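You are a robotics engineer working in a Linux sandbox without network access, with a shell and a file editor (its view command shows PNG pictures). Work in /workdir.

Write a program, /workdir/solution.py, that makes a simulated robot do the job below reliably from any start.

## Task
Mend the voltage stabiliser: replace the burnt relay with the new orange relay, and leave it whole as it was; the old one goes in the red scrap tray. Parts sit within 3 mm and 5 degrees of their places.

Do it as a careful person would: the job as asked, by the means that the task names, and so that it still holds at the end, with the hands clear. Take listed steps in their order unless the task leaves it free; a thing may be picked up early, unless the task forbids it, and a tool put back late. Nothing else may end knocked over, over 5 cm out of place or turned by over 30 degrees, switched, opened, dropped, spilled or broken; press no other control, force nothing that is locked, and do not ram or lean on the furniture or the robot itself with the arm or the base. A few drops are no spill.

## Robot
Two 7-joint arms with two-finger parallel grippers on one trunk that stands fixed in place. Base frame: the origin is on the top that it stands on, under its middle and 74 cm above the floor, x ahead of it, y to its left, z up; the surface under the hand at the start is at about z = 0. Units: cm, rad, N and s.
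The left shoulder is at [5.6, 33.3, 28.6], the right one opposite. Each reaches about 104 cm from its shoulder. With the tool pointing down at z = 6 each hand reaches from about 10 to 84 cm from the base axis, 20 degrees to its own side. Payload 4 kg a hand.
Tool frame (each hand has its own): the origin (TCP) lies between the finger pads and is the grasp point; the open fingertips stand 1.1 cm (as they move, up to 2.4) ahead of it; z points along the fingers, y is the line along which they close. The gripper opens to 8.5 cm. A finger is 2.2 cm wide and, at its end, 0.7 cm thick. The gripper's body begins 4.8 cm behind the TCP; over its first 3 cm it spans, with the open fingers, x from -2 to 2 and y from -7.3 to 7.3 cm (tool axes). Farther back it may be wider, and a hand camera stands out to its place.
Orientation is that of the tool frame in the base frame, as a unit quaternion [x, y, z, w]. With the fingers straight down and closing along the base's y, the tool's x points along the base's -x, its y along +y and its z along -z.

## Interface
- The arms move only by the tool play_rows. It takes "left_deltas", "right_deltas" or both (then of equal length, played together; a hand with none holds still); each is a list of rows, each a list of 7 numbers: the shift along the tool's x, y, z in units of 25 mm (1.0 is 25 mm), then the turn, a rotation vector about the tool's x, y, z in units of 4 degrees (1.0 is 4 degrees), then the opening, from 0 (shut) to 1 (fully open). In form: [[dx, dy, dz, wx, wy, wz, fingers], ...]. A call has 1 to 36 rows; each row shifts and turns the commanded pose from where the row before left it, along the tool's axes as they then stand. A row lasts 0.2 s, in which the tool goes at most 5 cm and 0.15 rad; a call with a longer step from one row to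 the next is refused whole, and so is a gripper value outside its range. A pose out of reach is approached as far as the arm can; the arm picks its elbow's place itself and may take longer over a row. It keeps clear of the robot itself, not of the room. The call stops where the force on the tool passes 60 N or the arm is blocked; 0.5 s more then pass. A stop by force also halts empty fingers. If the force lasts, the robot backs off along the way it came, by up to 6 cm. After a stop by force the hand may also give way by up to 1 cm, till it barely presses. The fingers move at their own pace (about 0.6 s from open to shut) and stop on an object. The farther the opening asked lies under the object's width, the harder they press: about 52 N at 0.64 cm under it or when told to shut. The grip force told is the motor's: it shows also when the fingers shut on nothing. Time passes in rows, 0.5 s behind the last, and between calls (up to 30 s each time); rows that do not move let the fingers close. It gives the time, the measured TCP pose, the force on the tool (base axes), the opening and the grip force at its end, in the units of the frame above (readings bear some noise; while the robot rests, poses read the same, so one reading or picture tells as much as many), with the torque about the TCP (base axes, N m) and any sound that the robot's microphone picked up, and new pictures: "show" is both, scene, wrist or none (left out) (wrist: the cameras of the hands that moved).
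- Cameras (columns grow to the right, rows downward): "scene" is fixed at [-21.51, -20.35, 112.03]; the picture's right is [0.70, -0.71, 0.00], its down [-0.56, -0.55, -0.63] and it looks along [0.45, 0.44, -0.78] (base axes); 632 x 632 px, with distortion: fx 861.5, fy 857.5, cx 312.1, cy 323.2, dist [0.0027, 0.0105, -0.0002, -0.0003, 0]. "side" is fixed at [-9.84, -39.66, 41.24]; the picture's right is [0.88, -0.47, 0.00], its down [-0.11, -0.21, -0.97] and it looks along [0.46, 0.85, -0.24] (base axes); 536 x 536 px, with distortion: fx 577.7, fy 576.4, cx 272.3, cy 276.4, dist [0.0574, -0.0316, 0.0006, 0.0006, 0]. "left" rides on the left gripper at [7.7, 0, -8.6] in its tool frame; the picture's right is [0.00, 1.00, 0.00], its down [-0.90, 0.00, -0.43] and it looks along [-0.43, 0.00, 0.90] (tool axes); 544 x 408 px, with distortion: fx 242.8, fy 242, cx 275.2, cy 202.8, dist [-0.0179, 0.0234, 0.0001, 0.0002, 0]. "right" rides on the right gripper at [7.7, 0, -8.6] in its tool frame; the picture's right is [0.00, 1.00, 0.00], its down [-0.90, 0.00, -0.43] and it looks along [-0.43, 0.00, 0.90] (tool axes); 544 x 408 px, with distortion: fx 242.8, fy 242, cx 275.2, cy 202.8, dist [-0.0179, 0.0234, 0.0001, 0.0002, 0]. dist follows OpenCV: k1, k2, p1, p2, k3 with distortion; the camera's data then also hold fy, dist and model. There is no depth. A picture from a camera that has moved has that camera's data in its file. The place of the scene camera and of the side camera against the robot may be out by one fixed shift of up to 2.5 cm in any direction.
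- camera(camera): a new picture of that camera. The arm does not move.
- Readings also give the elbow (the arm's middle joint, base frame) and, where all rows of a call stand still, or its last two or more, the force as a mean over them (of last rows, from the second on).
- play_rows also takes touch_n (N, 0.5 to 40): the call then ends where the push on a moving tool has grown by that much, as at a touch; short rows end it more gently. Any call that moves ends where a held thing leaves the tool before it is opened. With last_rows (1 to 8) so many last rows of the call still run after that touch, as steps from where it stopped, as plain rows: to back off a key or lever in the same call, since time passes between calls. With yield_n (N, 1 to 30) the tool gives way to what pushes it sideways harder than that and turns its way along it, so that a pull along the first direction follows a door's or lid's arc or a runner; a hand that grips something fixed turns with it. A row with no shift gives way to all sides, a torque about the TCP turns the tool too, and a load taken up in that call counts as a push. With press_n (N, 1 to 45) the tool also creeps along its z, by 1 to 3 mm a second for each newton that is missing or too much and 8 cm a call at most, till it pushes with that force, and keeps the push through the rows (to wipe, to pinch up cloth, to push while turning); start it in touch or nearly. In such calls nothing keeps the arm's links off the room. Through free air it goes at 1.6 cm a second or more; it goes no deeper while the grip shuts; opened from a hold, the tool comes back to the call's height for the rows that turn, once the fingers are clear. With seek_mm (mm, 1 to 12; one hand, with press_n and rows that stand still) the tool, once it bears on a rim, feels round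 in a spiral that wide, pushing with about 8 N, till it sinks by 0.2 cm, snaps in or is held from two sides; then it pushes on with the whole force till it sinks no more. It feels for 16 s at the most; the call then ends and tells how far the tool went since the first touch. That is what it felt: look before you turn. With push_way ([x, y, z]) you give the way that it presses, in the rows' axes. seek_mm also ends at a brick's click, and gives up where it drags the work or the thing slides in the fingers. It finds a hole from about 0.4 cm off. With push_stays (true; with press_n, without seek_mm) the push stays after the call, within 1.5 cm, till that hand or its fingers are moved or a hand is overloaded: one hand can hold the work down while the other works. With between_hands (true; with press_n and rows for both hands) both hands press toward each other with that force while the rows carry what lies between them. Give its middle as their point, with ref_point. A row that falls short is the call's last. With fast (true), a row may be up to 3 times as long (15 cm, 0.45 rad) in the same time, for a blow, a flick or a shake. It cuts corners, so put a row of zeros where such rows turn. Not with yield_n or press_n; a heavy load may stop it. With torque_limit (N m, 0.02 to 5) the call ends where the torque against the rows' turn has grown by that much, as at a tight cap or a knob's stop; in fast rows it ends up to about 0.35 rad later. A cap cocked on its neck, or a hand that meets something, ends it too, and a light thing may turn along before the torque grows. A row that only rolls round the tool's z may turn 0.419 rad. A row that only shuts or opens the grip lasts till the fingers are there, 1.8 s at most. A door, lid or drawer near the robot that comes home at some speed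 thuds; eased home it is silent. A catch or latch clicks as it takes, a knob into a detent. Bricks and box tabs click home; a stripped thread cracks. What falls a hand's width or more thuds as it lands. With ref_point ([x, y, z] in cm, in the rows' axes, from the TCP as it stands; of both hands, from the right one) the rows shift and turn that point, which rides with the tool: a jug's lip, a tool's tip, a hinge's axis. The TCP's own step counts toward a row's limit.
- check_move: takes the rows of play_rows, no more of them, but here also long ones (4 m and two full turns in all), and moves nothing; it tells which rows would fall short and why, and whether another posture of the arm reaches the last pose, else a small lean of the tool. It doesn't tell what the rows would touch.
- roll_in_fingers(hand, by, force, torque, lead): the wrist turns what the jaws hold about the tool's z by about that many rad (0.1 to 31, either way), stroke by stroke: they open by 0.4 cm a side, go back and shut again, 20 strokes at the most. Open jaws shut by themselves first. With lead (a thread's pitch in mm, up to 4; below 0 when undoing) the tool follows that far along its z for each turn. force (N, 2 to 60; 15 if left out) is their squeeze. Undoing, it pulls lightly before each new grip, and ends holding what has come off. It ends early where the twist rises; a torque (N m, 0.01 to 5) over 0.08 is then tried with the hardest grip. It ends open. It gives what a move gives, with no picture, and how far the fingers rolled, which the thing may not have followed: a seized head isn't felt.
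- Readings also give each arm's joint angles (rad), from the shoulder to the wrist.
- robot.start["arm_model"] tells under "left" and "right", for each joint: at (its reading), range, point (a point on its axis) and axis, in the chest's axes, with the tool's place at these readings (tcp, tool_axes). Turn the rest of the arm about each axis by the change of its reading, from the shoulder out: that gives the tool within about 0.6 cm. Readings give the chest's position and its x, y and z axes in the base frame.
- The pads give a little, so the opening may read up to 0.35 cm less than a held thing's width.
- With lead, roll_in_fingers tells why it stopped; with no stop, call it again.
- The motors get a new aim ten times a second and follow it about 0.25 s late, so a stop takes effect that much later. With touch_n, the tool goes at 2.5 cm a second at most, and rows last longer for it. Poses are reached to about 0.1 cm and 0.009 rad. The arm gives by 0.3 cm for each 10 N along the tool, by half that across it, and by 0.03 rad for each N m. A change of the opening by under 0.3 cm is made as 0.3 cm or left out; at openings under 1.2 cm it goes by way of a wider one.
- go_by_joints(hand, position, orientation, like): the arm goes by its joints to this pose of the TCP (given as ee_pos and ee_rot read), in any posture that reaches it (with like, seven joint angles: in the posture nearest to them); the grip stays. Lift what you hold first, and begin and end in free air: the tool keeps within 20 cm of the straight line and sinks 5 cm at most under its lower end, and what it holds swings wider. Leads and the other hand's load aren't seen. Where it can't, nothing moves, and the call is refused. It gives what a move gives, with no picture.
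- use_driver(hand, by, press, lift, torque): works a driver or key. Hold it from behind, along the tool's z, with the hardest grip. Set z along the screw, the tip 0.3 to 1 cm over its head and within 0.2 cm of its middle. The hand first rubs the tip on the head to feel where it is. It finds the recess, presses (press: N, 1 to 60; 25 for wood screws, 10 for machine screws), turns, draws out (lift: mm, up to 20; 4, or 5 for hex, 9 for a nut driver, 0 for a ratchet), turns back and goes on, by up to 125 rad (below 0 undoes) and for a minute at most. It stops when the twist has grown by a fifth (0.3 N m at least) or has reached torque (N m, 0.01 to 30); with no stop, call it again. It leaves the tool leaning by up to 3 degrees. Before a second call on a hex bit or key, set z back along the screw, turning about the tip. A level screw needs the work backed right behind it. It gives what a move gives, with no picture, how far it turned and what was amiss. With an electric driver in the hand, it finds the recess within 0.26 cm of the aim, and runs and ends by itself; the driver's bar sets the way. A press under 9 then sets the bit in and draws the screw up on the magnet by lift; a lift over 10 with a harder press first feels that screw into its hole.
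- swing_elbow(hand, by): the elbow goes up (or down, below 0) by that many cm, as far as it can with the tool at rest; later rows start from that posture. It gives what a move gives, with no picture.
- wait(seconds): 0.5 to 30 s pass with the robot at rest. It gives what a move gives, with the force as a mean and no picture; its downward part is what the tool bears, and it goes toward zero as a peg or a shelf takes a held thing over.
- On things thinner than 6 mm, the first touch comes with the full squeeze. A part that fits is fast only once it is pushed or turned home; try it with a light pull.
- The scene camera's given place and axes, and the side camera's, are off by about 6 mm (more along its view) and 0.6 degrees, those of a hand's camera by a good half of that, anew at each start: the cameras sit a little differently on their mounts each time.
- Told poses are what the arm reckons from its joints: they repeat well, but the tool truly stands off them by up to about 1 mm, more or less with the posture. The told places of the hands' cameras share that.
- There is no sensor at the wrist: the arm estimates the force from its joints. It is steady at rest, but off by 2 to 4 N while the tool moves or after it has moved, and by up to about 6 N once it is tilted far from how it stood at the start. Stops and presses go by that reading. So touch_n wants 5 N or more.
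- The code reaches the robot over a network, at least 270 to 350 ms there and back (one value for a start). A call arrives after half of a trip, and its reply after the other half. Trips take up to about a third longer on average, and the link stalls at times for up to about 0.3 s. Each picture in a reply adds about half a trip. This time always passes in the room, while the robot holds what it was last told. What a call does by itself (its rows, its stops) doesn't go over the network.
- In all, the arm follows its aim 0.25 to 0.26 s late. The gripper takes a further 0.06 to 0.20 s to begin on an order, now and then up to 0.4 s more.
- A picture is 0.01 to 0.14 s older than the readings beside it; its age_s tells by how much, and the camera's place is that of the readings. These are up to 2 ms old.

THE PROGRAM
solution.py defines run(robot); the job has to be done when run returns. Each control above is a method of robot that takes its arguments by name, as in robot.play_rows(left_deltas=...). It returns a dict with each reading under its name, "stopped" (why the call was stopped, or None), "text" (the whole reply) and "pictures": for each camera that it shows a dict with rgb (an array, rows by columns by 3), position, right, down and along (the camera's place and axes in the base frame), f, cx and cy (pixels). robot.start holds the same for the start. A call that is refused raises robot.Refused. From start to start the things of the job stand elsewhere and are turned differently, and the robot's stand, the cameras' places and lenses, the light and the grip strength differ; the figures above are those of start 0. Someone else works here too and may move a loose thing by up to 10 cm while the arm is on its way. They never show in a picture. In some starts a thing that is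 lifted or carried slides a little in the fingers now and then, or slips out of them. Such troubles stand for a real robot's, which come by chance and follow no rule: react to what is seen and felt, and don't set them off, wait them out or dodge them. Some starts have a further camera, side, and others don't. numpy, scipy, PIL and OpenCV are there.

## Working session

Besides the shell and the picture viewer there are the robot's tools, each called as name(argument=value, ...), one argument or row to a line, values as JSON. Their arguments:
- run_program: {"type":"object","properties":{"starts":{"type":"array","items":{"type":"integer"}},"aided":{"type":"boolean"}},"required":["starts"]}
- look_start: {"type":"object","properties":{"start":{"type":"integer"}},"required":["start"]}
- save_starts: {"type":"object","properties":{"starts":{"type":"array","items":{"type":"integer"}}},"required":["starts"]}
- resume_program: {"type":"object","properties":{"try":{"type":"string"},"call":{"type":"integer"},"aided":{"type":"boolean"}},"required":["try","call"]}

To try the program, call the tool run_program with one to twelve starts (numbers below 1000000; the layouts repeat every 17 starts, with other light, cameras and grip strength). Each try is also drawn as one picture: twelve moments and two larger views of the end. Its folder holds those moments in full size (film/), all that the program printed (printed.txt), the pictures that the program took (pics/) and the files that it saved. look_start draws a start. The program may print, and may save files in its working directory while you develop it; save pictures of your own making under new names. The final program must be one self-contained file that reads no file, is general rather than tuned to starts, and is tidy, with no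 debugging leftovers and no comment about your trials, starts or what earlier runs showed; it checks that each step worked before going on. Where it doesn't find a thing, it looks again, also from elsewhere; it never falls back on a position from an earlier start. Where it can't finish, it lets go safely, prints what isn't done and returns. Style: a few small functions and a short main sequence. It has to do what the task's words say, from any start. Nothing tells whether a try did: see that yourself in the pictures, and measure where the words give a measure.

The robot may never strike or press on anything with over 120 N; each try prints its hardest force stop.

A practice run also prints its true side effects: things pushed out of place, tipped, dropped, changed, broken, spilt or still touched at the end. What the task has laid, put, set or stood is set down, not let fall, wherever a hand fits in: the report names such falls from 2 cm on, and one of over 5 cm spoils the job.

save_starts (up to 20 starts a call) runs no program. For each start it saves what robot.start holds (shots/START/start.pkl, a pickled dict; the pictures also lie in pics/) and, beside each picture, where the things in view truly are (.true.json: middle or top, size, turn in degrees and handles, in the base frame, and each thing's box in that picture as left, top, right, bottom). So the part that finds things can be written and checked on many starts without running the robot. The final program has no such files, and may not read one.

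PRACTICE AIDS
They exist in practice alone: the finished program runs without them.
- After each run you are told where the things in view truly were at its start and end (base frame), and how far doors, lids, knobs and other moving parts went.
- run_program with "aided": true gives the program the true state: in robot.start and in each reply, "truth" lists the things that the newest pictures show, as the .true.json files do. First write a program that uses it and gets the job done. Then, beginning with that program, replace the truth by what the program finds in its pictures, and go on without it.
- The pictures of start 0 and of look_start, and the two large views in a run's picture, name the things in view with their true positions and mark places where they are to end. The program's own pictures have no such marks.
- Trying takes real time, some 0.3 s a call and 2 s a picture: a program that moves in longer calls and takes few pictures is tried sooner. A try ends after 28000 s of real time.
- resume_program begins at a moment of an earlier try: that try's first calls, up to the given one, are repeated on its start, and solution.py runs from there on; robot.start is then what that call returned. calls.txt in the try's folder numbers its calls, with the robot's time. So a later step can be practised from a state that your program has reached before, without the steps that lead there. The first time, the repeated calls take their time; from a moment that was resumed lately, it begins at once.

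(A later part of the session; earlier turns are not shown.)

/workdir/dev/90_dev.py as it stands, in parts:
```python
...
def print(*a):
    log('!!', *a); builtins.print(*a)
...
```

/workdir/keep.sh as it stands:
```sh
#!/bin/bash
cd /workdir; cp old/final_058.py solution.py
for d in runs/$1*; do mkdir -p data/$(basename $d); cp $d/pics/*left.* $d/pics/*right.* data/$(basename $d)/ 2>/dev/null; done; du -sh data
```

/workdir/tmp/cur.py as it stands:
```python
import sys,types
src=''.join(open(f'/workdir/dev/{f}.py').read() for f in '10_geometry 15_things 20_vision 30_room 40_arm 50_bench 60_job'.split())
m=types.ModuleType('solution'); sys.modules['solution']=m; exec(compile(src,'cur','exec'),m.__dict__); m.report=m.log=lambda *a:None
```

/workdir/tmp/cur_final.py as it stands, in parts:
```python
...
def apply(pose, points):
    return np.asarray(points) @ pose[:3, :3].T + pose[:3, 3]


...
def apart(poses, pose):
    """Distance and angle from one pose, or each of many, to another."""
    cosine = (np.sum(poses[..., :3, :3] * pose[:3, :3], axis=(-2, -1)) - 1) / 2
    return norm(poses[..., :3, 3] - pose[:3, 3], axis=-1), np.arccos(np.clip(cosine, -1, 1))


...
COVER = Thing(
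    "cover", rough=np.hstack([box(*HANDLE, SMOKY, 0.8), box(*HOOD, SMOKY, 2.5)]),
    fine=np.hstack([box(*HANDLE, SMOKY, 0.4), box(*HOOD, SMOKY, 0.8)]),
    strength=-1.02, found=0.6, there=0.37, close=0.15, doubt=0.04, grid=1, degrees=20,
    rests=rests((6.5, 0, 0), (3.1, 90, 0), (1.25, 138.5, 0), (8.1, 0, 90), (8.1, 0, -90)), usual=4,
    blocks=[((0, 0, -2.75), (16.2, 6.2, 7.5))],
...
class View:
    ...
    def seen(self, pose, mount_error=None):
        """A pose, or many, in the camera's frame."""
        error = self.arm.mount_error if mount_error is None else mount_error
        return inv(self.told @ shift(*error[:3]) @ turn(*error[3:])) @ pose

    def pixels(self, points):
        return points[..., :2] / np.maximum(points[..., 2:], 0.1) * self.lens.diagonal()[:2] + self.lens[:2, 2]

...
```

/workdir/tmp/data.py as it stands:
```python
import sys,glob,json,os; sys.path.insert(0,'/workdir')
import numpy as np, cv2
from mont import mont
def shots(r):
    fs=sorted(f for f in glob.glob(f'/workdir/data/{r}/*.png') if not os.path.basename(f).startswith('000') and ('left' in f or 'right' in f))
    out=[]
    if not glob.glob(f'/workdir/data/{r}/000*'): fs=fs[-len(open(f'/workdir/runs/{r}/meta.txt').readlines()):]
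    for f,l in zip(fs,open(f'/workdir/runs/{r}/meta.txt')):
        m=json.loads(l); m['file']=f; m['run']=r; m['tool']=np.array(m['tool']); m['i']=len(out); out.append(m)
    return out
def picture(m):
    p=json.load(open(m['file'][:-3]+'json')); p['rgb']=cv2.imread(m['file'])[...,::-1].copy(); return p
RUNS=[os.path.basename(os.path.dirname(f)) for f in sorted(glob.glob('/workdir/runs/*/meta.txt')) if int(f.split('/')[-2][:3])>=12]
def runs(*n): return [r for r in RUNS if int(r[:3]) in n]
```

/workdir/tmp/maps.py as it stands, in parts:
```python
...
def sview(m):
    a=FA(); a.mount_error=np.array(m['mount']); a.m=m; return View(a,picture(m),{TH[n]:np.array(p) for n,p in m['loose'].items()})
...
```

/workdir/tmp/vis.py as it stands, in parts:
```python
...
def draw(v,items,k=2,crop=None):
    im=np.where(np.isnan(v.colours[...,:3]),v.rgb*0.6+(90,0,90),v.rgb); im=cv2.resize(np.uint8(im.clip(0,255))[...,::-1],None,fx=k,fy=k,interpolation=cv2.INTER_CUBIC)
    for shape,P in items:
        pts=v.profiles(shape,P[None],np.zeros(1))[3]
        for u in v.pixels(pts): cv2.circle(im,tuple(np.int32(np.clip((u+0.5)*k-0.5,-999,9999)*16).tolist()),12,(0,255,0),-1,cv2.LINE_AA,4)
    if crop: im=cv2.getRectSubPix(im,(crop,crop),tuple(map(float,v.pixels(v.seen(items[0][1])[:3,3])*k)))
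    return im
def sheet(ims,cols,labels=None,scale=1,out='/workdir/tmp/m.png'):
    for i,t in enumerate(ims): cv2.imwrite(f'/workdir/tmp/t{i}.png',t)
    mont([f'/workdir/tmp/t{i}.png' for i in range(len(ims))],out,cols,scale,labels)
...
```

```bash
cd /workdir && ./keep.sh 063; for d in runs/063*; do echo "--- $d"; grep -v "grip?\|guess\|held\|mount\|confirm" $d/log.txt | tail -n +5 | cut -c1-120 | head -50; done
```

```text
238M	data
--- runs/063_start11
   unwound [ 2.78 -0.23  2.79  2.12  0.36  1.15  0.49] [ 0.88 -0.02  0.28  1.89  0.01  0.36 -0.  ]
inspect #10 new relay 0.79 [32.38 16.92  1.2 ] err [-0.01 -0.15  0.  ] yaw 0.3 tilt 90/90
== stand_on_table cover t 136.5 cpu 33
check #11 stabiliser 0.85 [19.9  27.61  0.  ] err [-0.1  -0.19  0.  ] yaw 179.5 tilt 0/0
DROP
!! Trouble: the cover has left the fingers.
inspect #18 cover 0.29 [38.04 26.73  3.1 ] err [ 0.02 -0.01  0.  ] yaw 0.0 tilt 90/90
check #19 cover 0.45 [38.04 26.73  3.1 ] err [ 0.02 -0.01  0.  ] yaw 0.0 tilt 90/90
   set [ 0.09  0.06 -0.08]
check #21 cover 0.37 [12.   6.   8.1] err [-0.05 -0.06  0.  ] yaw -179.0 tilt 90/90
check #22 cover 0.96 [12.06  6.04  8.1 ] err [ 0.01 -0.02  0.  ] yaw -179.0 tilt 90/90
   set [ 0.03 -0.04 -0.03]
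check #24 cover 0.65 [34.  30.   6.5] err [0. 0. 0.] yaw 0.0 tilt 0/0
== fit cover t 280.7 cpu 42
check #25 cover 0.79 [34.  30.   6.5] err [0. 0. 0.] yaw 0.0 tilt 0/0
DROP
!! Trouble: the cover has left the fingers.
inspect #32 cover 0.35 [36.59 42.23  1.18] err [ 0.01 -0.   -0.01] yaw 0.0 tilt 138/138
check #33 cover 0.33 [36.59 42.23  1.18] err [ 0.01 -0.   -0.01] yaw 0.0 tilt 138/138
   set [0.12 0.01 0.15]
check #35 cover 0.52 [30.   4.   8.1] err [-0.45 -0.36  0.  ] yaw 179.0 tilt 90/90
check #36 cover 0.61 [30.44  4.34  8.1 ] err [-0.01 -0.02  0.  ] yaw 179.0 tilt 90/90
   set [ 0.09 -0.01 -0.17]
check #38 cover 0.52 [34.  32.   6.5] err [-0.1 -0.1  0. ] yaw 0.0 tilt 0/0
check #39 cover 0.86 [34.1 32.1  6.5] err [0. 0. 0.] yaw 0.0 tilt 0/0
check #41 stabiliser 0.78 [20.08 27.73  0.  ] err [ 0.08 -0.07  0.  ] yaw 179.5 tilt 0/0
   touch [-0.04  0.03  0.12] ['']
   pressed [-0.09  0.02 -0.01] ['', 'snap']
   eased [-0.09  0.02 -0.01] [-5.2, -0.6, 2.9]
== stand_on_table cover t 485.8 cpu 50
check #43 stabiliser 0.88 [19.92 27.61  0.  ] err [-0.08 -0.19  0.  ] yaw 179.5 tilt 0/0
DROP
!! Trouble: the cover has left the fingers.
inspect #50 cover 0.61 [36.15 21.67  1.24] err [-0.01  0.   -0.02] yaw 0.0 tilt 150/150
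!! Trouble: the cover cannot be moved from where it seems to be.
inspect #56 cover 0.67 [36.14 21.56  1.24] err [-0.01  0.   -0.02] yaw 0.0 tilt 150/150
!! Trouble: the cover cannot be moved from where it seems to be.
inspect #62 cover 0.68 [36.14 21.56  1.24] err [-0.01  0.   -0.02] yaw 0.0 tilt 150/150
!! Trouble: the cover cannot be moved from where it seems to be.
inspect #68 cover 0.7 [36.14 21.56  1.24] err [-0.01  0.   -0.02] yaw 0.0 tilt 150/150
!! Trouble: the cover cannot be moved from where it seems to be.
inspect #74 cover 0.72 [36.14 21.56  1.24] err [-0.01  0.   -0.02] yaw 0.0 tilt 150/150
!! Trouble: the cover cannot be moved from where it seems to be.
inspect #80 cover 0.69 [36.14 21.56  1.24] err [-0.01  0.   -0.02] yaw 0.0 tilt 150/150
!! Trouble: the cover cannot be moved from where it seems to be.
inspect #86 cover 0.7 [36.14 21.56  1.24] err [-0.01  0.   -0.02] yaw 0.0 tilt 150/150
!! Trouble: the cover cannot be moved from where it seems to be.
inspect #92 cover 0.71 [36.14 21.56  1.24] err [-0.01  0.   -0.02] yaw 0.0 tilt 150/150
!! Trouble: the cover cannot be moved from where it seems to be.
inspect #98 cover 0.73 [36.14 21.56  1.24] err [-0.01  0.   -0.02] yaw 0.0 tilt 150/150
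--- runs/063_start14
== stand_on_table cover t 98.2 cpu 29
check #11 stabiliser 0.86 [18.65 19.96  0.  ] err [ 0.05 -0.04  0.  ] yaw -179.7 tilt 0/0
DROP
!! Trouble: the cover has left the fingers.
inspect #18 cover 0.58 [41.41 15.93  3.1 ] err [-0.02  0.    0.  ] yaw 0.0 tilt 90/90
check #19 cover 0.66 [41.41 15.93  3.1 ] err [-0.02  0.    0.  ] yaw 0.0 tilt 90/90
   set [-0.02  0.04 -0.03]
check #21 cover 0.72 [36.   8.   6.5] err [0. 0. 0.] yaw 0.0 tilt 0/0
== fit cover t 213.3 cpu 39
check #22 cover 0.86 [36.   8.   6.5] err [0. 0. 0.] yaw 0.0 tilt 0/0
DROP
!! Trouble: the cover has left the fingers.
inspect #29 cover 0.51 [43.4 14.   6.5] err [0. 0. 0.] yaw 0.0 tilt 0/0
check #30 cover 0.87 [43.4 14.   6.5] err [0. 0. 0.] yaw 0.0 tilt 0/0
!! Trouble: the cover has left the fingers.
inspect #37 cover 0.77 [44.5 14.2  6.5] err [0. 0. 0.] yaw 0.0 tilt 0/0
check #38 cover 0.73 [44.5 14.2  6.5] err [0. 0. 0.] yaw 0.0 tilt 0/0
check #40 stabiliser 0.73 [18.64 19.91  0.  ] err [ 0.04 -0.09  0.  ] yaw -179.6 tilt 0/0
   touch [0.02 0.   0.76] ['']
   pressed [ 0.01 -0.08  0.63] ['', 'snap']
   eased [ 0.01 -0.08  0.63] [-2.1, -2.1, 5.3]
== stand_on_table cover t 378.2 cpu 46
check #42 stabiliser 0.9 [18.62 19.97  0.  ] err [ 0.02 -0.03  0.  ] yaw -179.7 tilt 0/0
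DROP
!! Trouble: the cover has left the fingers.
inspect #49 cover 0.48 [31.42 19.41  3.1 ] err [ 0.02 -0.    0.  ] yaw 0.0 tilt 90/90
check #50 cover 0.49 [31.42 19.41  3.1 ] err [ 0.02 -0.    0.  ] yaw 0.0 tilt 90/90
   set [ 0.06  0.09 -0.05]
check #52 cover 0.55 [36.   8.   6.5] err [-0.1  0.   0. ] yaw -5.0 tilt 0/0
== fit cover t 489.6 cpu 55
check #53 cover 0.58 [36.1  8.   6.5] err [0. 0. 0.] yaw -5.0 tilt 0/0
DROP
!! Trouble: the cover has left the fingers.
inspect #60 cover 0.49 [41.33 14.52  3.1 ] err [-0.02  0.    0.  ] yaw 0.0 tilt 90/90
check #61 cover 0.67 [41.33 14.52  3.1 ] err [-0.02  0.    0.  ] yaw 0.0 tilt 90/90
!! Trouble: the cover has left the fingers.
inspect #68 cover 0.47 [32.12 16.31  3.1 ] err [ 0.02 -0.    0.  ] yaw 0.0 tilt 90/90
check #69 cover 0.62 [32.12 16.31  3.1 ] err [ 0.02 -0.    0.  ] yaw 0.0 tilt 90/90
   set [ 0.05  0.04 -0.06]
check #71 cover 0.77 [36.   8.   6.5] err [-0.1  0.   0. ] yaw 0.0 tilt 0/0
check #72 cover 0.86 [36.1  8.   6.5] err [0. 0. 0.] yaw 0.0 tilt 0/0
check #74 stabiliser 0.83 [18.6  19.96  0.  ] err [-0.   -0.04  0.  ] yaw -179.5 tilt 0/0
   touch [ 0.02 -0.04  0.13] ['']
   pressed [ 0.03 -0.09  0.04] ['', 'snap']
   eased [ 0.03 -0.08  0.04] [-0.8, -2.3, 9.4]
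!! The stabiliser is mended.
--- runs/063_start16
== stand_on_table cover t 100.7 cpu 32
check #11 stabiliser 0.87 [28.42 28.21  0.  ] err [-0.18  0.01  0.  ] yaw -179.8 tilt 0/0
DROP
!! Trouble: the cover has left the fingers.
inspect #18 cover 0.55 [ 9.51 15.15  3.1 ] err [ 0.   -0.02  0.  ] yaw 0.0 tilt 90/90
check #19 cover 0.64 [ 9.51 15.15  3.1 ] err [ 0.   -0.02  0.  ] yaw 0.0 tilt 90/90
   set [ 0.09 -0.02  0.17]
check #21 cover 0.82 [14.  -6.   6.5] err [-0.2  0.   0. ] yaw 1.0 tilt 0/0
== fit cover t 208.2 cpu 43
check #22 cover 0.98 [14.2 -6.   6.5] err [0. 0. 0.] yaw 1.0 tilt 0/0
DROP
!! Trouble: the cover has left the fingers.
   unwound [ 2.04  0.08  2.02  2.06 -0.16  1.19 -0.7 ] [ 1.26 -0.02  0.66  1.89  0.04  0.37 -0.03]
inspect #29 cover 0.63 [42.06 18.77  1.29] err [-0.01 -0.   -0.02] yaw 0.0 tilt 148/148
!! Trouble: the cover cannot be moved from where it seems to be.
inspect #35 cover 0.7 [42.06 18.88  1.29] err [-0.01  0.   -0.02] yaw 0.0 tilt 148/148
!! Trouble: the cover cannot be moved from where it seems to be.
inspect #41 cover 0.66 [42.06 18.88  1.29] err [-0.01  0.   -0.02] yaw 0.0 tilt 148/148
!! Trouble: the cover cannot be moved from where it seems to be.
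inspect #47 cover 0.69 [42.06 18.88  1.29] err [-0.01  0.   -0.02] yaw 0.0 tilt 148/148
!! Trouble: the cover cannot be moved from where it seems to be.
inspect #53 cover 0.69 [42.06 18.77  1.29] err [-0.01 -0.   -0.02] yaw 0.0 tilt 148/148
!! Trouble: the cover cannot be moved from where it seems to be.
inspect #59 cover 0.68 [42.06 18.88  1.29] err [-0.01  0.   -0.02] yaw 0.0 tilt 148/148
!! Trouble: the cover cannot be moved from where it seems to be.
inspect #65 cover 0.69 [42.06 18.88  1.29] err [-0.01  0.   -0.02] yaw 0.0 tilt 148/148
!! Trouble: the cover cannot be moved from where it seems to be.
inspect #71 cover 0.68 [42.06 18.88  1.29] err [-0.01  0.   -0.02] yaw 0.0 tilt 148/148
!! Trouble: the cover cannot be moved from where it seems to be.
inspect #77 cover 0.69 [42.06 18.77  1.29] err [-0.01 -0.   -0.02] yaw 0.0 tilt 148/148
!! Trouble: the cover cannot be moved from where it seems to be.
inspect #83 cover 0.67 [42.06 18.77  1.29] err [-0.01 -0.   -0.02] yaw 0.0 tilt 148/148
!! Trouble: the cover cannot be moved from where it seems to be.
inspect #89 cover 0.68 [42.06 18.88  1.29] err [-0.01  0.   -0.02] yaw 0.0 tilt 148/148
!! Trouble: the cover cannot be moved from where it seems to be.
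inspect #95 cover 0.69 [42.06 18.77  1.29] err [-0.01 -0.   -0.02] yaw 0.0 tilt 148/148
!! Trouble: the cover cannot be moved from where it seems to be.
inspect #101 cover 0.69 [42.06 18.88  1.29] err [-0.01  0.   -0.02] yaw 0.0 tilt 148/148
!! Trouble: the cover cannot be moved from where it seems to be.
inspect #107 cover 0.71 [42.06 18.88  1.29] err [-0.01  0.   -0.02] yaw 0.0 tilt 148/148
!! Trouble: the cover cannot be moved from where it seems to be.
inspect #113 cover 0.65 [42.06 18.88  1.29] err [-0.01  0.   -0.02] yaw 0.0 tilt 148/148
!! Trouble: the cover cannot be moved from where it seems to be.
inspect #119 cover 0.7 [42.06 18.88  1.29] err [-0.01  0.   -0.02] yaw 0.0 tilt 148/148
!! Trouble: the cover cannot be moved from where it seems to be.
inspect #125 cover 0.69 [42.06 18.77  1.29] err [-0.01 -0.   -0.02] yaw 0.0 tilt 148/148
!! Trouble: the cover cannot be moved from where it seems to be.
inspect #131 cover 0.63 [42.06 18.88  1.29] err [-0.01  0.   -0.02] yaw 0.0 tilt 148/148
!! Trouble: the cover cannot be moved from where it seems to be.
inspect #137 cover 0.69 [42.06 18.88  1.29] err [-0.01  0.   -0.02] yaw 0.0 tilt 148/148
--- runs/063_start3
inspect #10 new relay 0.81 [26.57 -5.83  1.2 ] err [-0.06 -0.16  0.  ] yaw 0.5 tilt 90/90
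== stand_on_table cover t 120.1 cpu 32
check #11 stabiliser 0.94 [19.41 18.81  0.  ] err [0.01 0.11 0.  ] yaw 179.8 tilt 0/0
DROP
!! Trouble: the cover has left the fingers.
inspect #18 cover 0.68 [38.38 16.35  1.27] err [-0.01 -0.   -0.02] yaw 0.0 tilt 145/145
check #19 cover 0.65 [38.38 16.35  1.27] err [-0.01 -0.   -0.02] yaw 0.0 tilt 145/145
   set [0.01 0.02 0.26]
check #21 cover 0.5 [38.   6.   3.1] err [0.05 0.06 0.  ] yaw 0.0 tilt 90/90
check #22 cover 0.38 [37.96  5.96  3.1 ] err [0.01 0.02 0.  ] yaw 0.0 tilt 90/90
   set [ 0.08 -0.04  0.07]
check #24 cover 0.15 [38.   6.   6.5] err [ 0.  -0.1  0. ] yaw 0.0 tilt 0/0
== fit cover t 289.8 cpu 41
check #25 cover 0.82 [38.   6.1  6.5] err [0. 0. 0.] yaw 0.0 tilt 0/0
DROP
!! Trouble: the cover has left the fingers.
inspect #32 cover 0.62 [39.3 13.3  6.5] err [0. 0. 0.] yaw 0.0 tilt 0/0
check #33 cover 0.93 [39.3 13.3  6.5] err [0. 0. 0.] yaw 0.0 tilt 0/0
check #35 stabiliser 0.82 [19.4  18.81  0.  ] err [-0.    0.11  0.  ] yaw 179.7 tilt 0/0
   touch [ 0.07 -0.09  0.11] ['']
   pressed [ 0.03 -0.11  0.02] ['', 'snap']
   eased [ 0.03 -0.11  0.02] [0.7, 1.0, 4.1]
== stand_on_table cover t 398.1 cpu 45
check #37 stabiliser 0.94 [19.45 18.8   0.  ] err [0.05 0.1  0.  ] yaw 179.8 tilt 0/0
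DROP
!! Trouble: the cover has left the fingers.
inspect #44 cover 0.65 [39.27 16.29  1.24] err [-0.01 -0.   -0.02] yaw 0.0 tilt 150/150
!! Trouble: the cover cannot be moved from where it seems to be.
inspect #50 cover 0.79 [39.27 16.29  1.24] err [-0.01 -0.   -0.02] yaw 0.0 tilt 150/150
!! Trouble: the cover cannot be moved from where it seems to be.
inspect #56 cover 0.78 [39.27 16.29  1.24] err [-0.01 -0.   -0.02] yaw 0.0 tilt 150/150
!! Trouble: the cover cannot be moved from where it seems to be.
inspect #62 cover 0.74 [39.27 16.29  1.24] err [-0.01 -0.   -0.02] yaw 0.0 tilt 150/150
!! Trouble: the cover cannot be moved from where it seems to be.
inspect #68 cover 0.74 [39.27 16.29  1.24] err [-0.01 -0.   -0.02] yaw 0.0 tilt 150/150
!! Trouble: the cover cannot be moved from where it seems to be.
inspect #74 cover 0.74 [39.27 16.29  1.24] err [-0.01 -0.   -0.02] yaw 0.0 tilt 150/150
!! Trouble: the cover cannot be moved from where it seems to be.
inspect #80 cover 0.79 [39.27 16.29  1.24] err [-0.01 -0.   -0.02] yaw 0.0 tilt 150/150
!! Trouble: the cover cannot be moved from where it seems to be.
inspect #86 cover 0.78 [39.27 16.29  1.24] err [-0.01 -0.   -0.02] yaw 0.0 tilt 150/150
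!! Trouble: the cover cannot be moved from where it seems to be.
inspect #92 cover 0.76 [39.27 16.29  1.24] err [-0.01 -0.   -0.02] yaw 0.0 tilt 150/150
!! Trouble: the cover cannot be moved from where it seems to be.
inspect #98 cover 0.76 [39.27 16.29  1.24] err [-0.01 -0.   -0.02] yaw 0.0 tilt 150/150
!! Trouble: the cover cannot be moved from where it seems to be.
inspect #104 cover 0.8 [39.27 16.29  1.24] err [-0.01 -0.   -0.02] yaw 0.0 tilt 150/150
!! Trouble: the cover cannot be moved from where it seems to be.
inspect #110 cover 0.8 [39.27 16.29  1.24] err [-0.01 -0.   -0.02] yaw 0.0 tilt 150/150
!! Trouble: the cover cannot be moved from where it seems to be.
--- runs/063_start6
== stand_on_table cover t 99.1 cpu 31
check #11 stabiliser 0.92 [19.99 14.34  0.  ] err [-0.01  0.04  0.  ] yaw -179.7 tilt 0/0
DROP
!! Trouble: the cover has left the fingers.
inspect #18 cover 0.65 [37.04 14.44  1.24] err [-0.01  0.   -0.02] yaw 0.0 tilt 150/150
check #19 cover 0.49 [37.04 14.44  1.24] err [-0.01  0.   -0.02] yaw 0.0 tilt 150/150
   set [ 0.05  0.01 -0.05]
check #21 cover 0.6 [  8.  -14.    3.1] err [-0.36 -0.25  0.  ] yaw 0.0 tilt 90/90
check #22 cover 0.5 [  8.34 -13.76   3.1 ] err [-0.02 -0.01  0.  ] yaw 0.0 tilt 90/90
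   set [ 0.09 -0.    0.02]
check #24 cover 0.34 [32.   8.   8.1] err [0.  0.1 0. ] yaw -180.0 tilt 90/90
check #25 cover 0.63 [31.98  7.9   8.1 ] err [-0.02  0.    0.  ] yaw -180.0 tilt 90/90
   set [-0.01  0.04 -0.06]
check #27 cover 0.42 [36.  30.   6.5] err [0. 0. 0.] yaw 0.0 tilt 0/0
== fit cover t 303.2 cpu 42
check #28 cover 0.93 [36.  30.   6.5] err [0. 0. 0.] yaw 0.0 tilt 0/0
!! Trouble: the cover is not where it was.
inspect #35 cover 0.69 [34.3 27.5  6.5] err [0. 0. 0.] yaw 0.0 tilt 0/0
check #36 cover 0.66 [34.3 27.5  6.5] err [0. 0. 0.] yaw 0.0 tilt 0/0
DROP
!! Trouble: the cover has left the fingers.
inspect #43 cover 0.33 [36.91 33.18  1.18] err [ 0.01 -0.   -0.01] yaw 0.0 tilt 138/138
!! Trouble: the left hand did not get to its place (stopped in row 18 (left hand): the arm was blocked (forearm on somet
!! Trouble: the left hand did not get to its place (stopped in row 24 (left hand): the arm was blocked (hand on somethin
check #44 cover 0.46 [36.91 33.18  1.18] err [ 0.01 -0.   -0.01] yaw 0.0 tilt 138/138
   set [-0.03 -0.12  0.04]
check #46 cover 0.45 [40.  38.   8.1] err [0.  0.3 0. ] yaw 179.0 tilt 90/90
check #47 cover 0.67 [40.02 37.7   8.1 ] err [0.02 0.   0.  ] yaw 179.0 tilt 90/90
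   set [ 0.06  0.01 -0.02]
check #49 cover 0.61 [36.  20.   6.5] err [-0.1  0.   0. ] yaw 0.0 tilt 0/0
check #50 cover 0.88 [36.1 20.   6.5] err [0. 0. 0.] yaw 0.0 tilt 0/0
check #52 stabiliser 0.76 [20.1  14.42  0.  ] err [-0.    0.02  0.  ] yaw -179.9 tilt 0/0
   touch [ 0.01 -0.06  0.15] ['']
   pressed [-0.03 -0.09  0.03] ['', 'snap']
   eased [-0.03 -0.08  0.03] [-4.7, 1.2, 6.7]
== stand_on_table cover t 580.8 cpu 56
check #54 stabiliser 0.95 [20.06 14.41  0.  ] err [-0.04  0.01  0.  ] yaw 179.9 tilt 0/0
DROP
!! Trouble: the cover has left the fingers.
inspect #61 cover 0.37 [37.52 11.27  1.18] err [ 0.01 -0.   -0.01] yaw 0.0 tilt 138/138
check #62 cover 0.41 [37.52 11.27  1.18] err [ 0.01 -0.   -0.01] yaw 0.0 tilt 138/138
   set [ 0.02 -0.08 -0.06]
check #64 cover 0.65 [36.  20.   8.1] err [0.   0.19 0.  ] yaw -180.0 tilt 90/90
check #65 cover 0.72 [36.   19.83  8.1 ] err [0.01 0.02 0.  ] yaw -180.0 tilt 90/90
   set [ 0.01  0.01 -0.  ]
check #67 cover 0.51 [36.  20.   6.5] err [0. 0. 0.] yaw 0.0 tilt 0/0
== fit cover t 740.7 cpu 66
check #68 cover 0.89 [36.  20.   6.5] err [0. 0. 0.] yaw 0.0 tilt 0/0
DROP
!! Trouble: the cover has left the fingers.
```

```bash
cd /workdir/tmp && cat > cd.py <<'E'
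import cur,time
from maps import *
def cases(kinds=('locate',),rs=(62,63)):
    out=[]
    for r in runs(*rs):
        if not os.path.exists(f'/workdir/runs/{r}/cover.txt'): continue
        S=shots(r); last=None
        for l in open(f'/workdir/runs/{r}/cover.txt'):
            c=json.loads(l); P=np.array(c['pose'])
            if c['kind'] not in kinds: continue
            if c['kind']=='locate':
                if last is not None and apart(P,last)[0]<0.5: continue
                last=P
            out.append(dict(run=r,kind=c['kind'],ms=[S[i] for i in c['shots']],P=P,tilt=round(np.degrees(np.arccos(np.clip(P[2,2],-1,1))))))
    return out
E
python - <<'E'
from cd import *
from vis import draw
C=cases(); print(len(C),[c['tilt'] for c in C])
ims=[];lab=[]
for c in C:
    v=sview(c['ms'][4]); im=draw(v,[(COVER.fine,c['P'])],1.0); p=v.pixels(apply(v.seen(c['P']),(0,0,-3)))
    ims.append(cv2.getRectSubPix(np.uint8(np.clip(im*1.4,0,255)),(280,280),tuple(map(float,p)))); lab.append(f"{len(lab)} {c['run'][4:]} {c['tilt']}")
sheet(ims,6,lab)
E
```

```text
25 [138, 150, 138, 138, 138, 90, 90, 138, 150, 90, 0, 0, 90, 90, 90, 90, 148, 145, 0, 150, 150, 0, 138, 138, 180]
```

View /workdir/tmp/m.png

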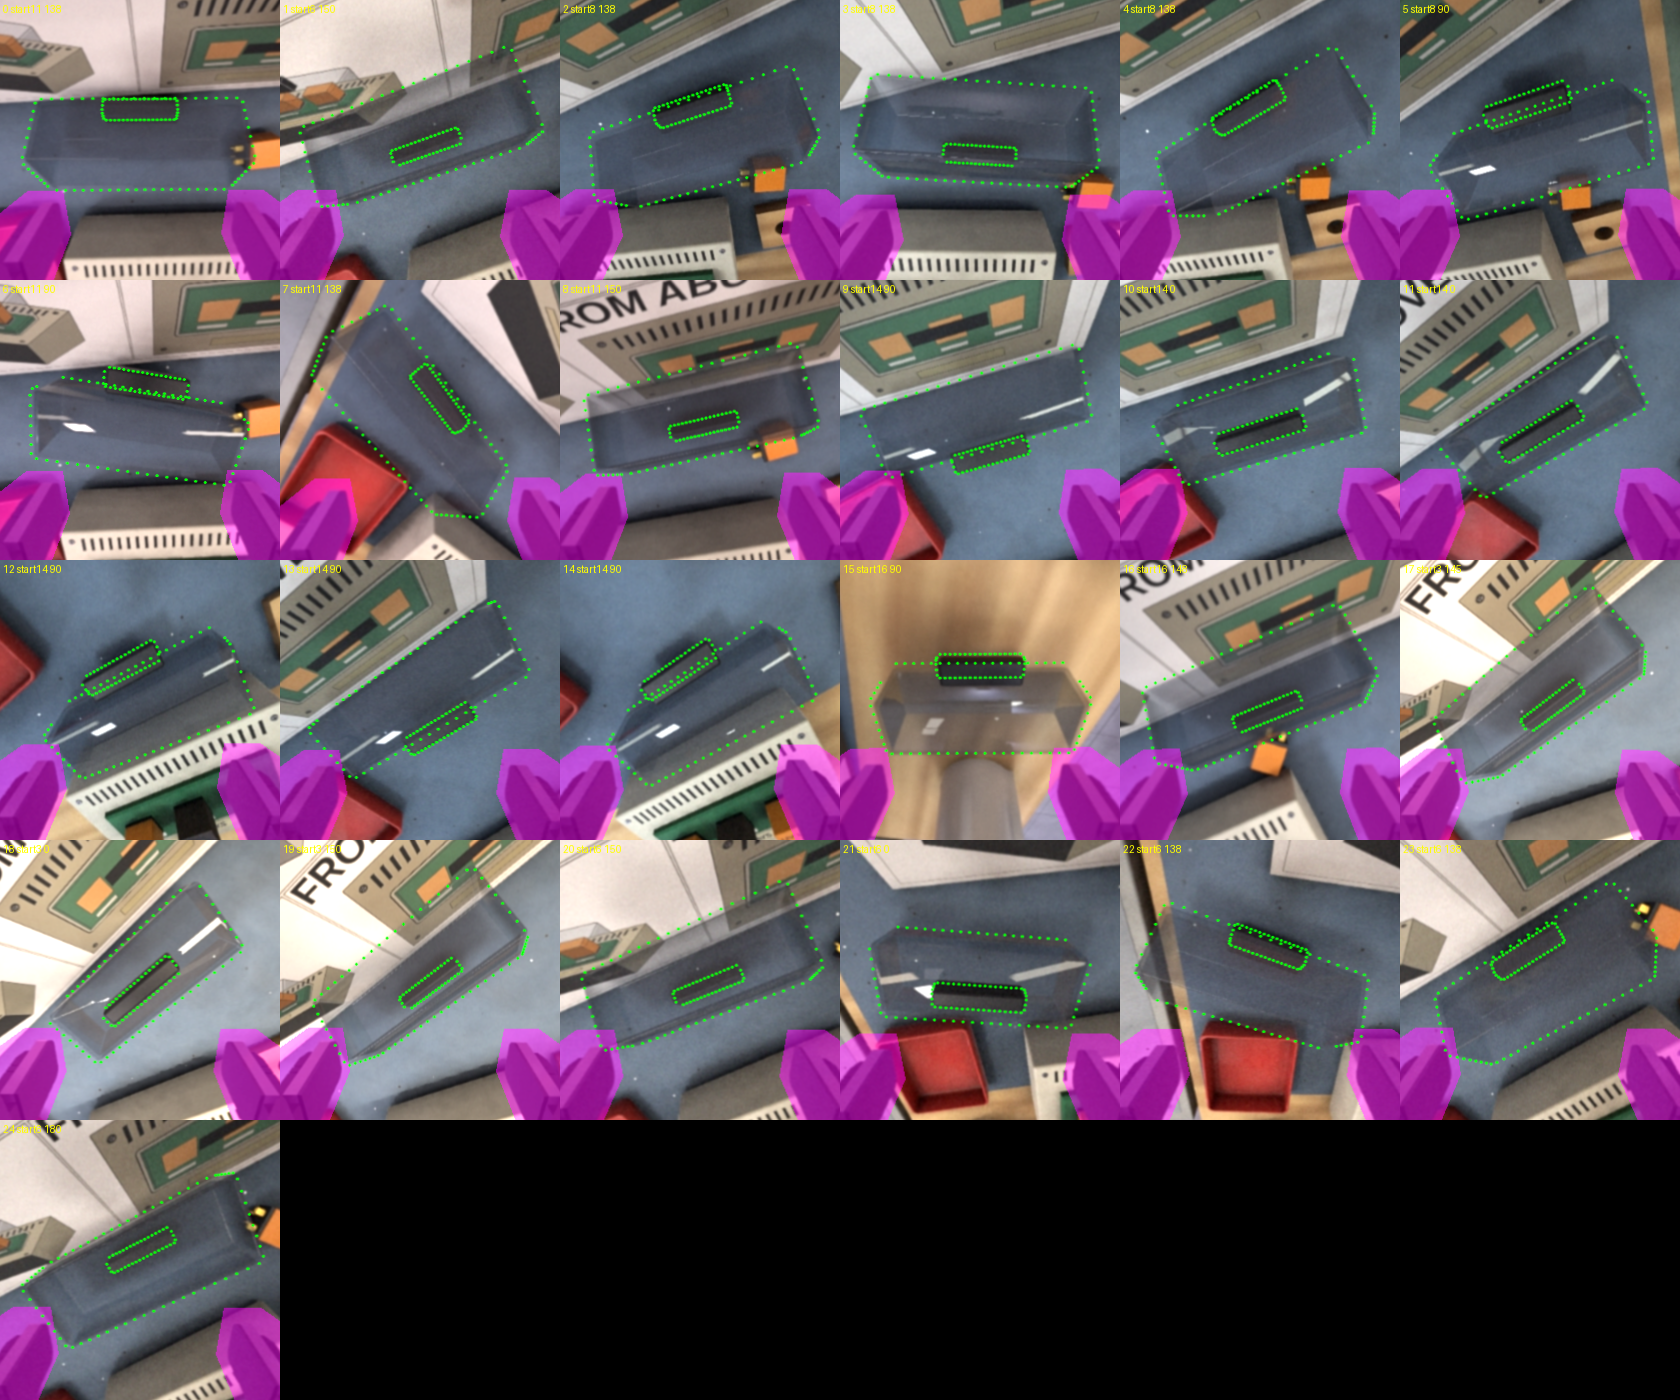

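```bash
cd /workdir/tmp && python - <<'E'
from cd import *
C=cases(); ims=[]
for i in (0,2,6,7,12,22):
    c=C[i]; v=sview(c['ms'][4]); p=tuple(map(float,v.pixels(apply(v.seen(c['P']),(0,0,-3)))))
    rgb=cv2.GaussianBlur(v.rgb,(0,0),1.0)+5; L=np.log(rgb); 
    def crop(a,k):
        a=cv2.getRectSubPix(np.float32(a),(280,280),p); return np.uint8(np.clip(128+(a-np.median(a[100:180,100:180]))*k,0,255))
    ims+=[cv2.getRectSubPix(np.uint8(np.clip(v.rgb[...,::-1]*1.5,0,255)),(280,280),p),crop(L[...,1],300),crop(L[...,0]-L[...,1],900),crop(L[...,2]-L[...,1],900),crop(L[...,0]+L[...,2]-2*L[...,1],900)]
sheet(ims,5)
E
```

```text
(no output)
```

View /workdir/tmp/m.png

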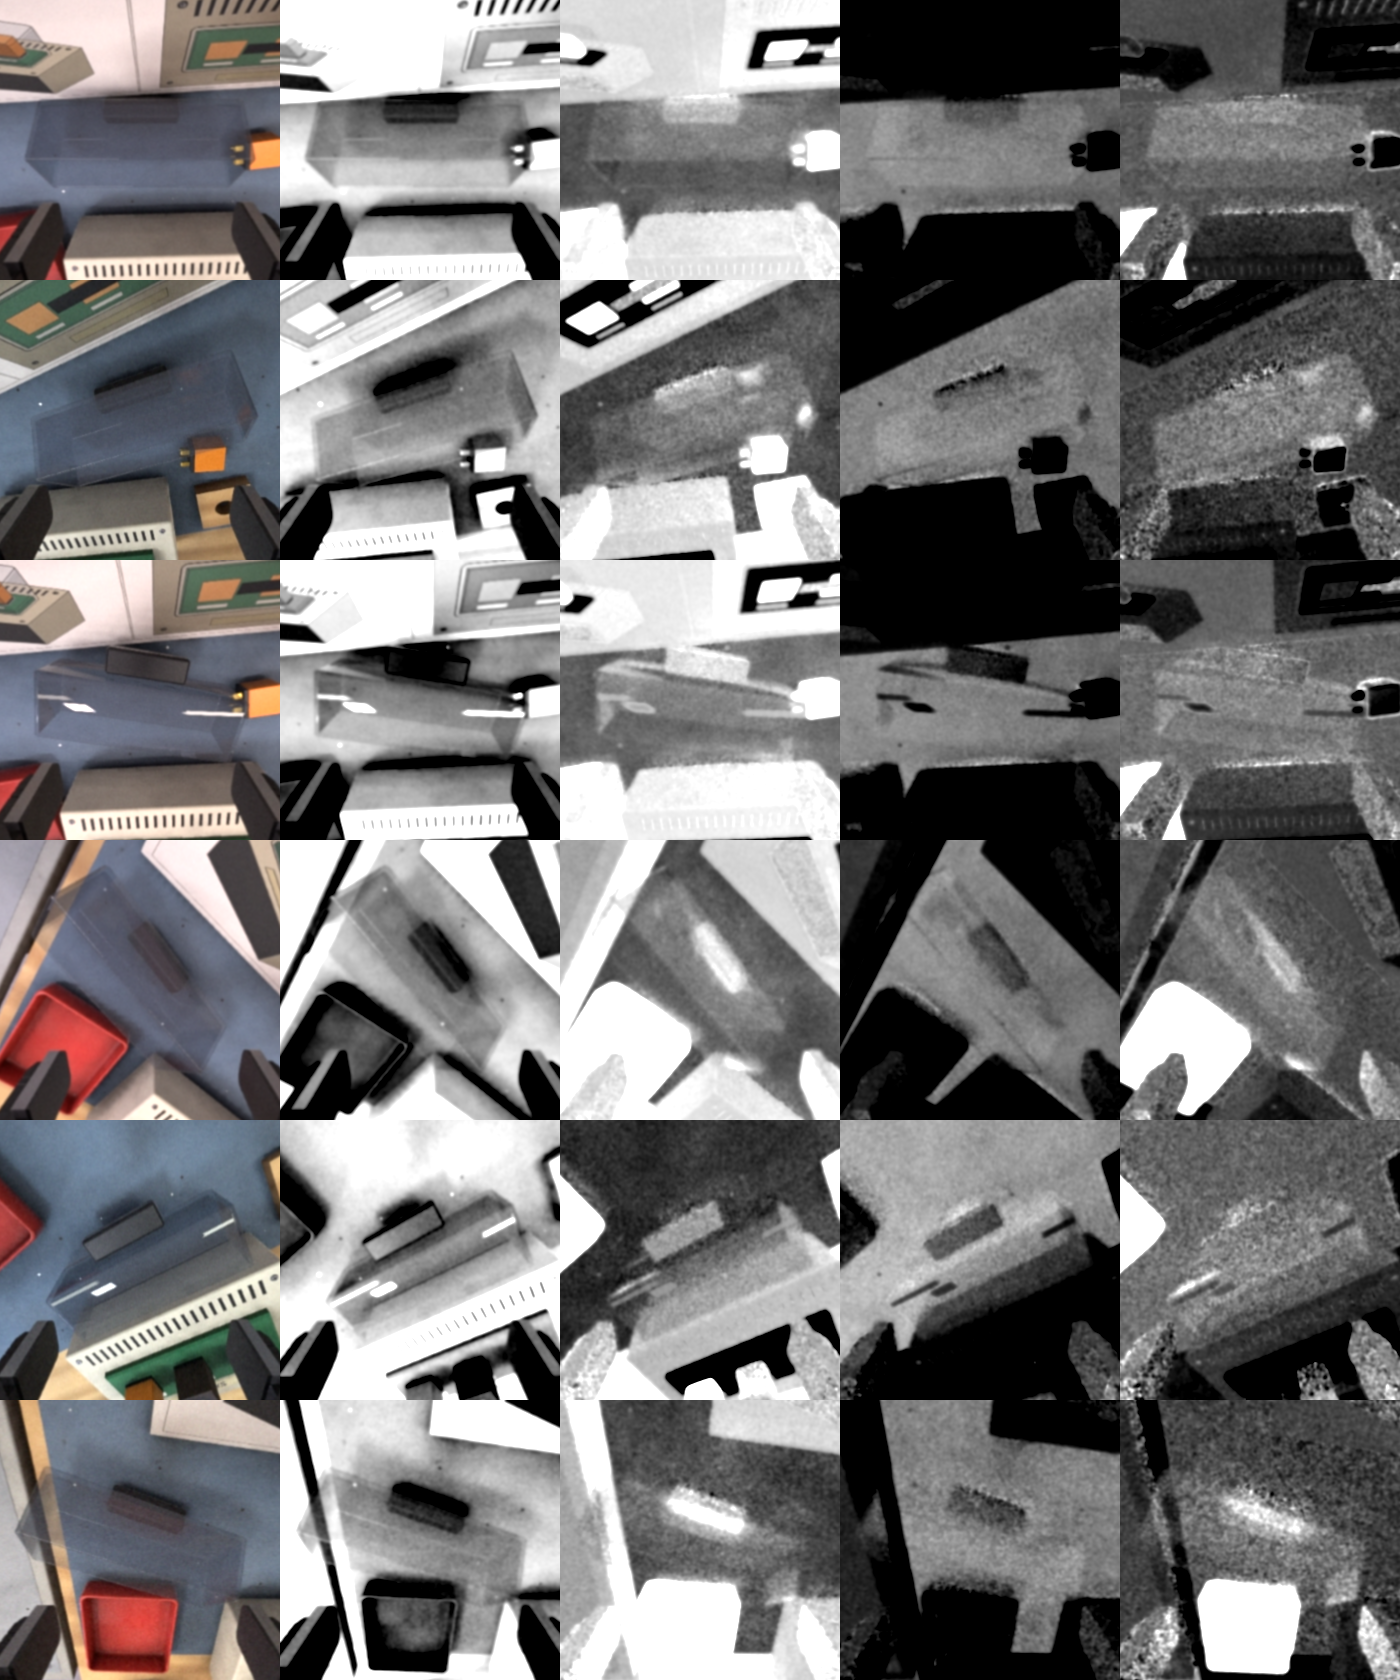

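```bash
cd /workdir/tmp && cat > gr.py <<'E'
from cd import *
def blur(a,s): return cv2.GaussianBlur(a,(0,0),s)
def grain(v,hp=3,s=1.5,k=2.0):
    tone=np.log(v.rgb@np.float32([.3,.5,.2])+10); tone=tone-blur(tone,hp)
    gy,gx=np.gradient(tone); T=blur(np.dstack([gy*gy-gx*gx,-2*gx*gy,gx*gx+gy*gy]),s)
    g=T[...,:2]/(T[...,2:]+k*np.percentile(T[...,2],25))
    g[np.isnan(v.colours[...,0])]=0
    return g
def show(g):
    h=np.uint8((np.arctan2(g[...,1],g[...,0])%(2*np.pi))/2/np.pi*180); return cv2.cvtColor(np.dstack([h,h*0+255,np.uint8(norm(g,axis=2).clip(0,1)*255)]),cv2.COLOR_HSV2BGR)
E
python - <<'E'
from gr import *
C=cases(); ims=[]
for i in (0,2,6,7,12,22,1,10,15,24):
    c=C[i]
    for j in (1,3,4):
        v=sview(c['ms'][j]); p=tuple(map(float,v.pixels(apply(v.seen(c['P']),(0,0,-3)))))
        ims.append(cv2.getRectSubPix(show(grain(v)),(280,280),p))
sheet(ims,6)
E
```

```text
(no output)
```

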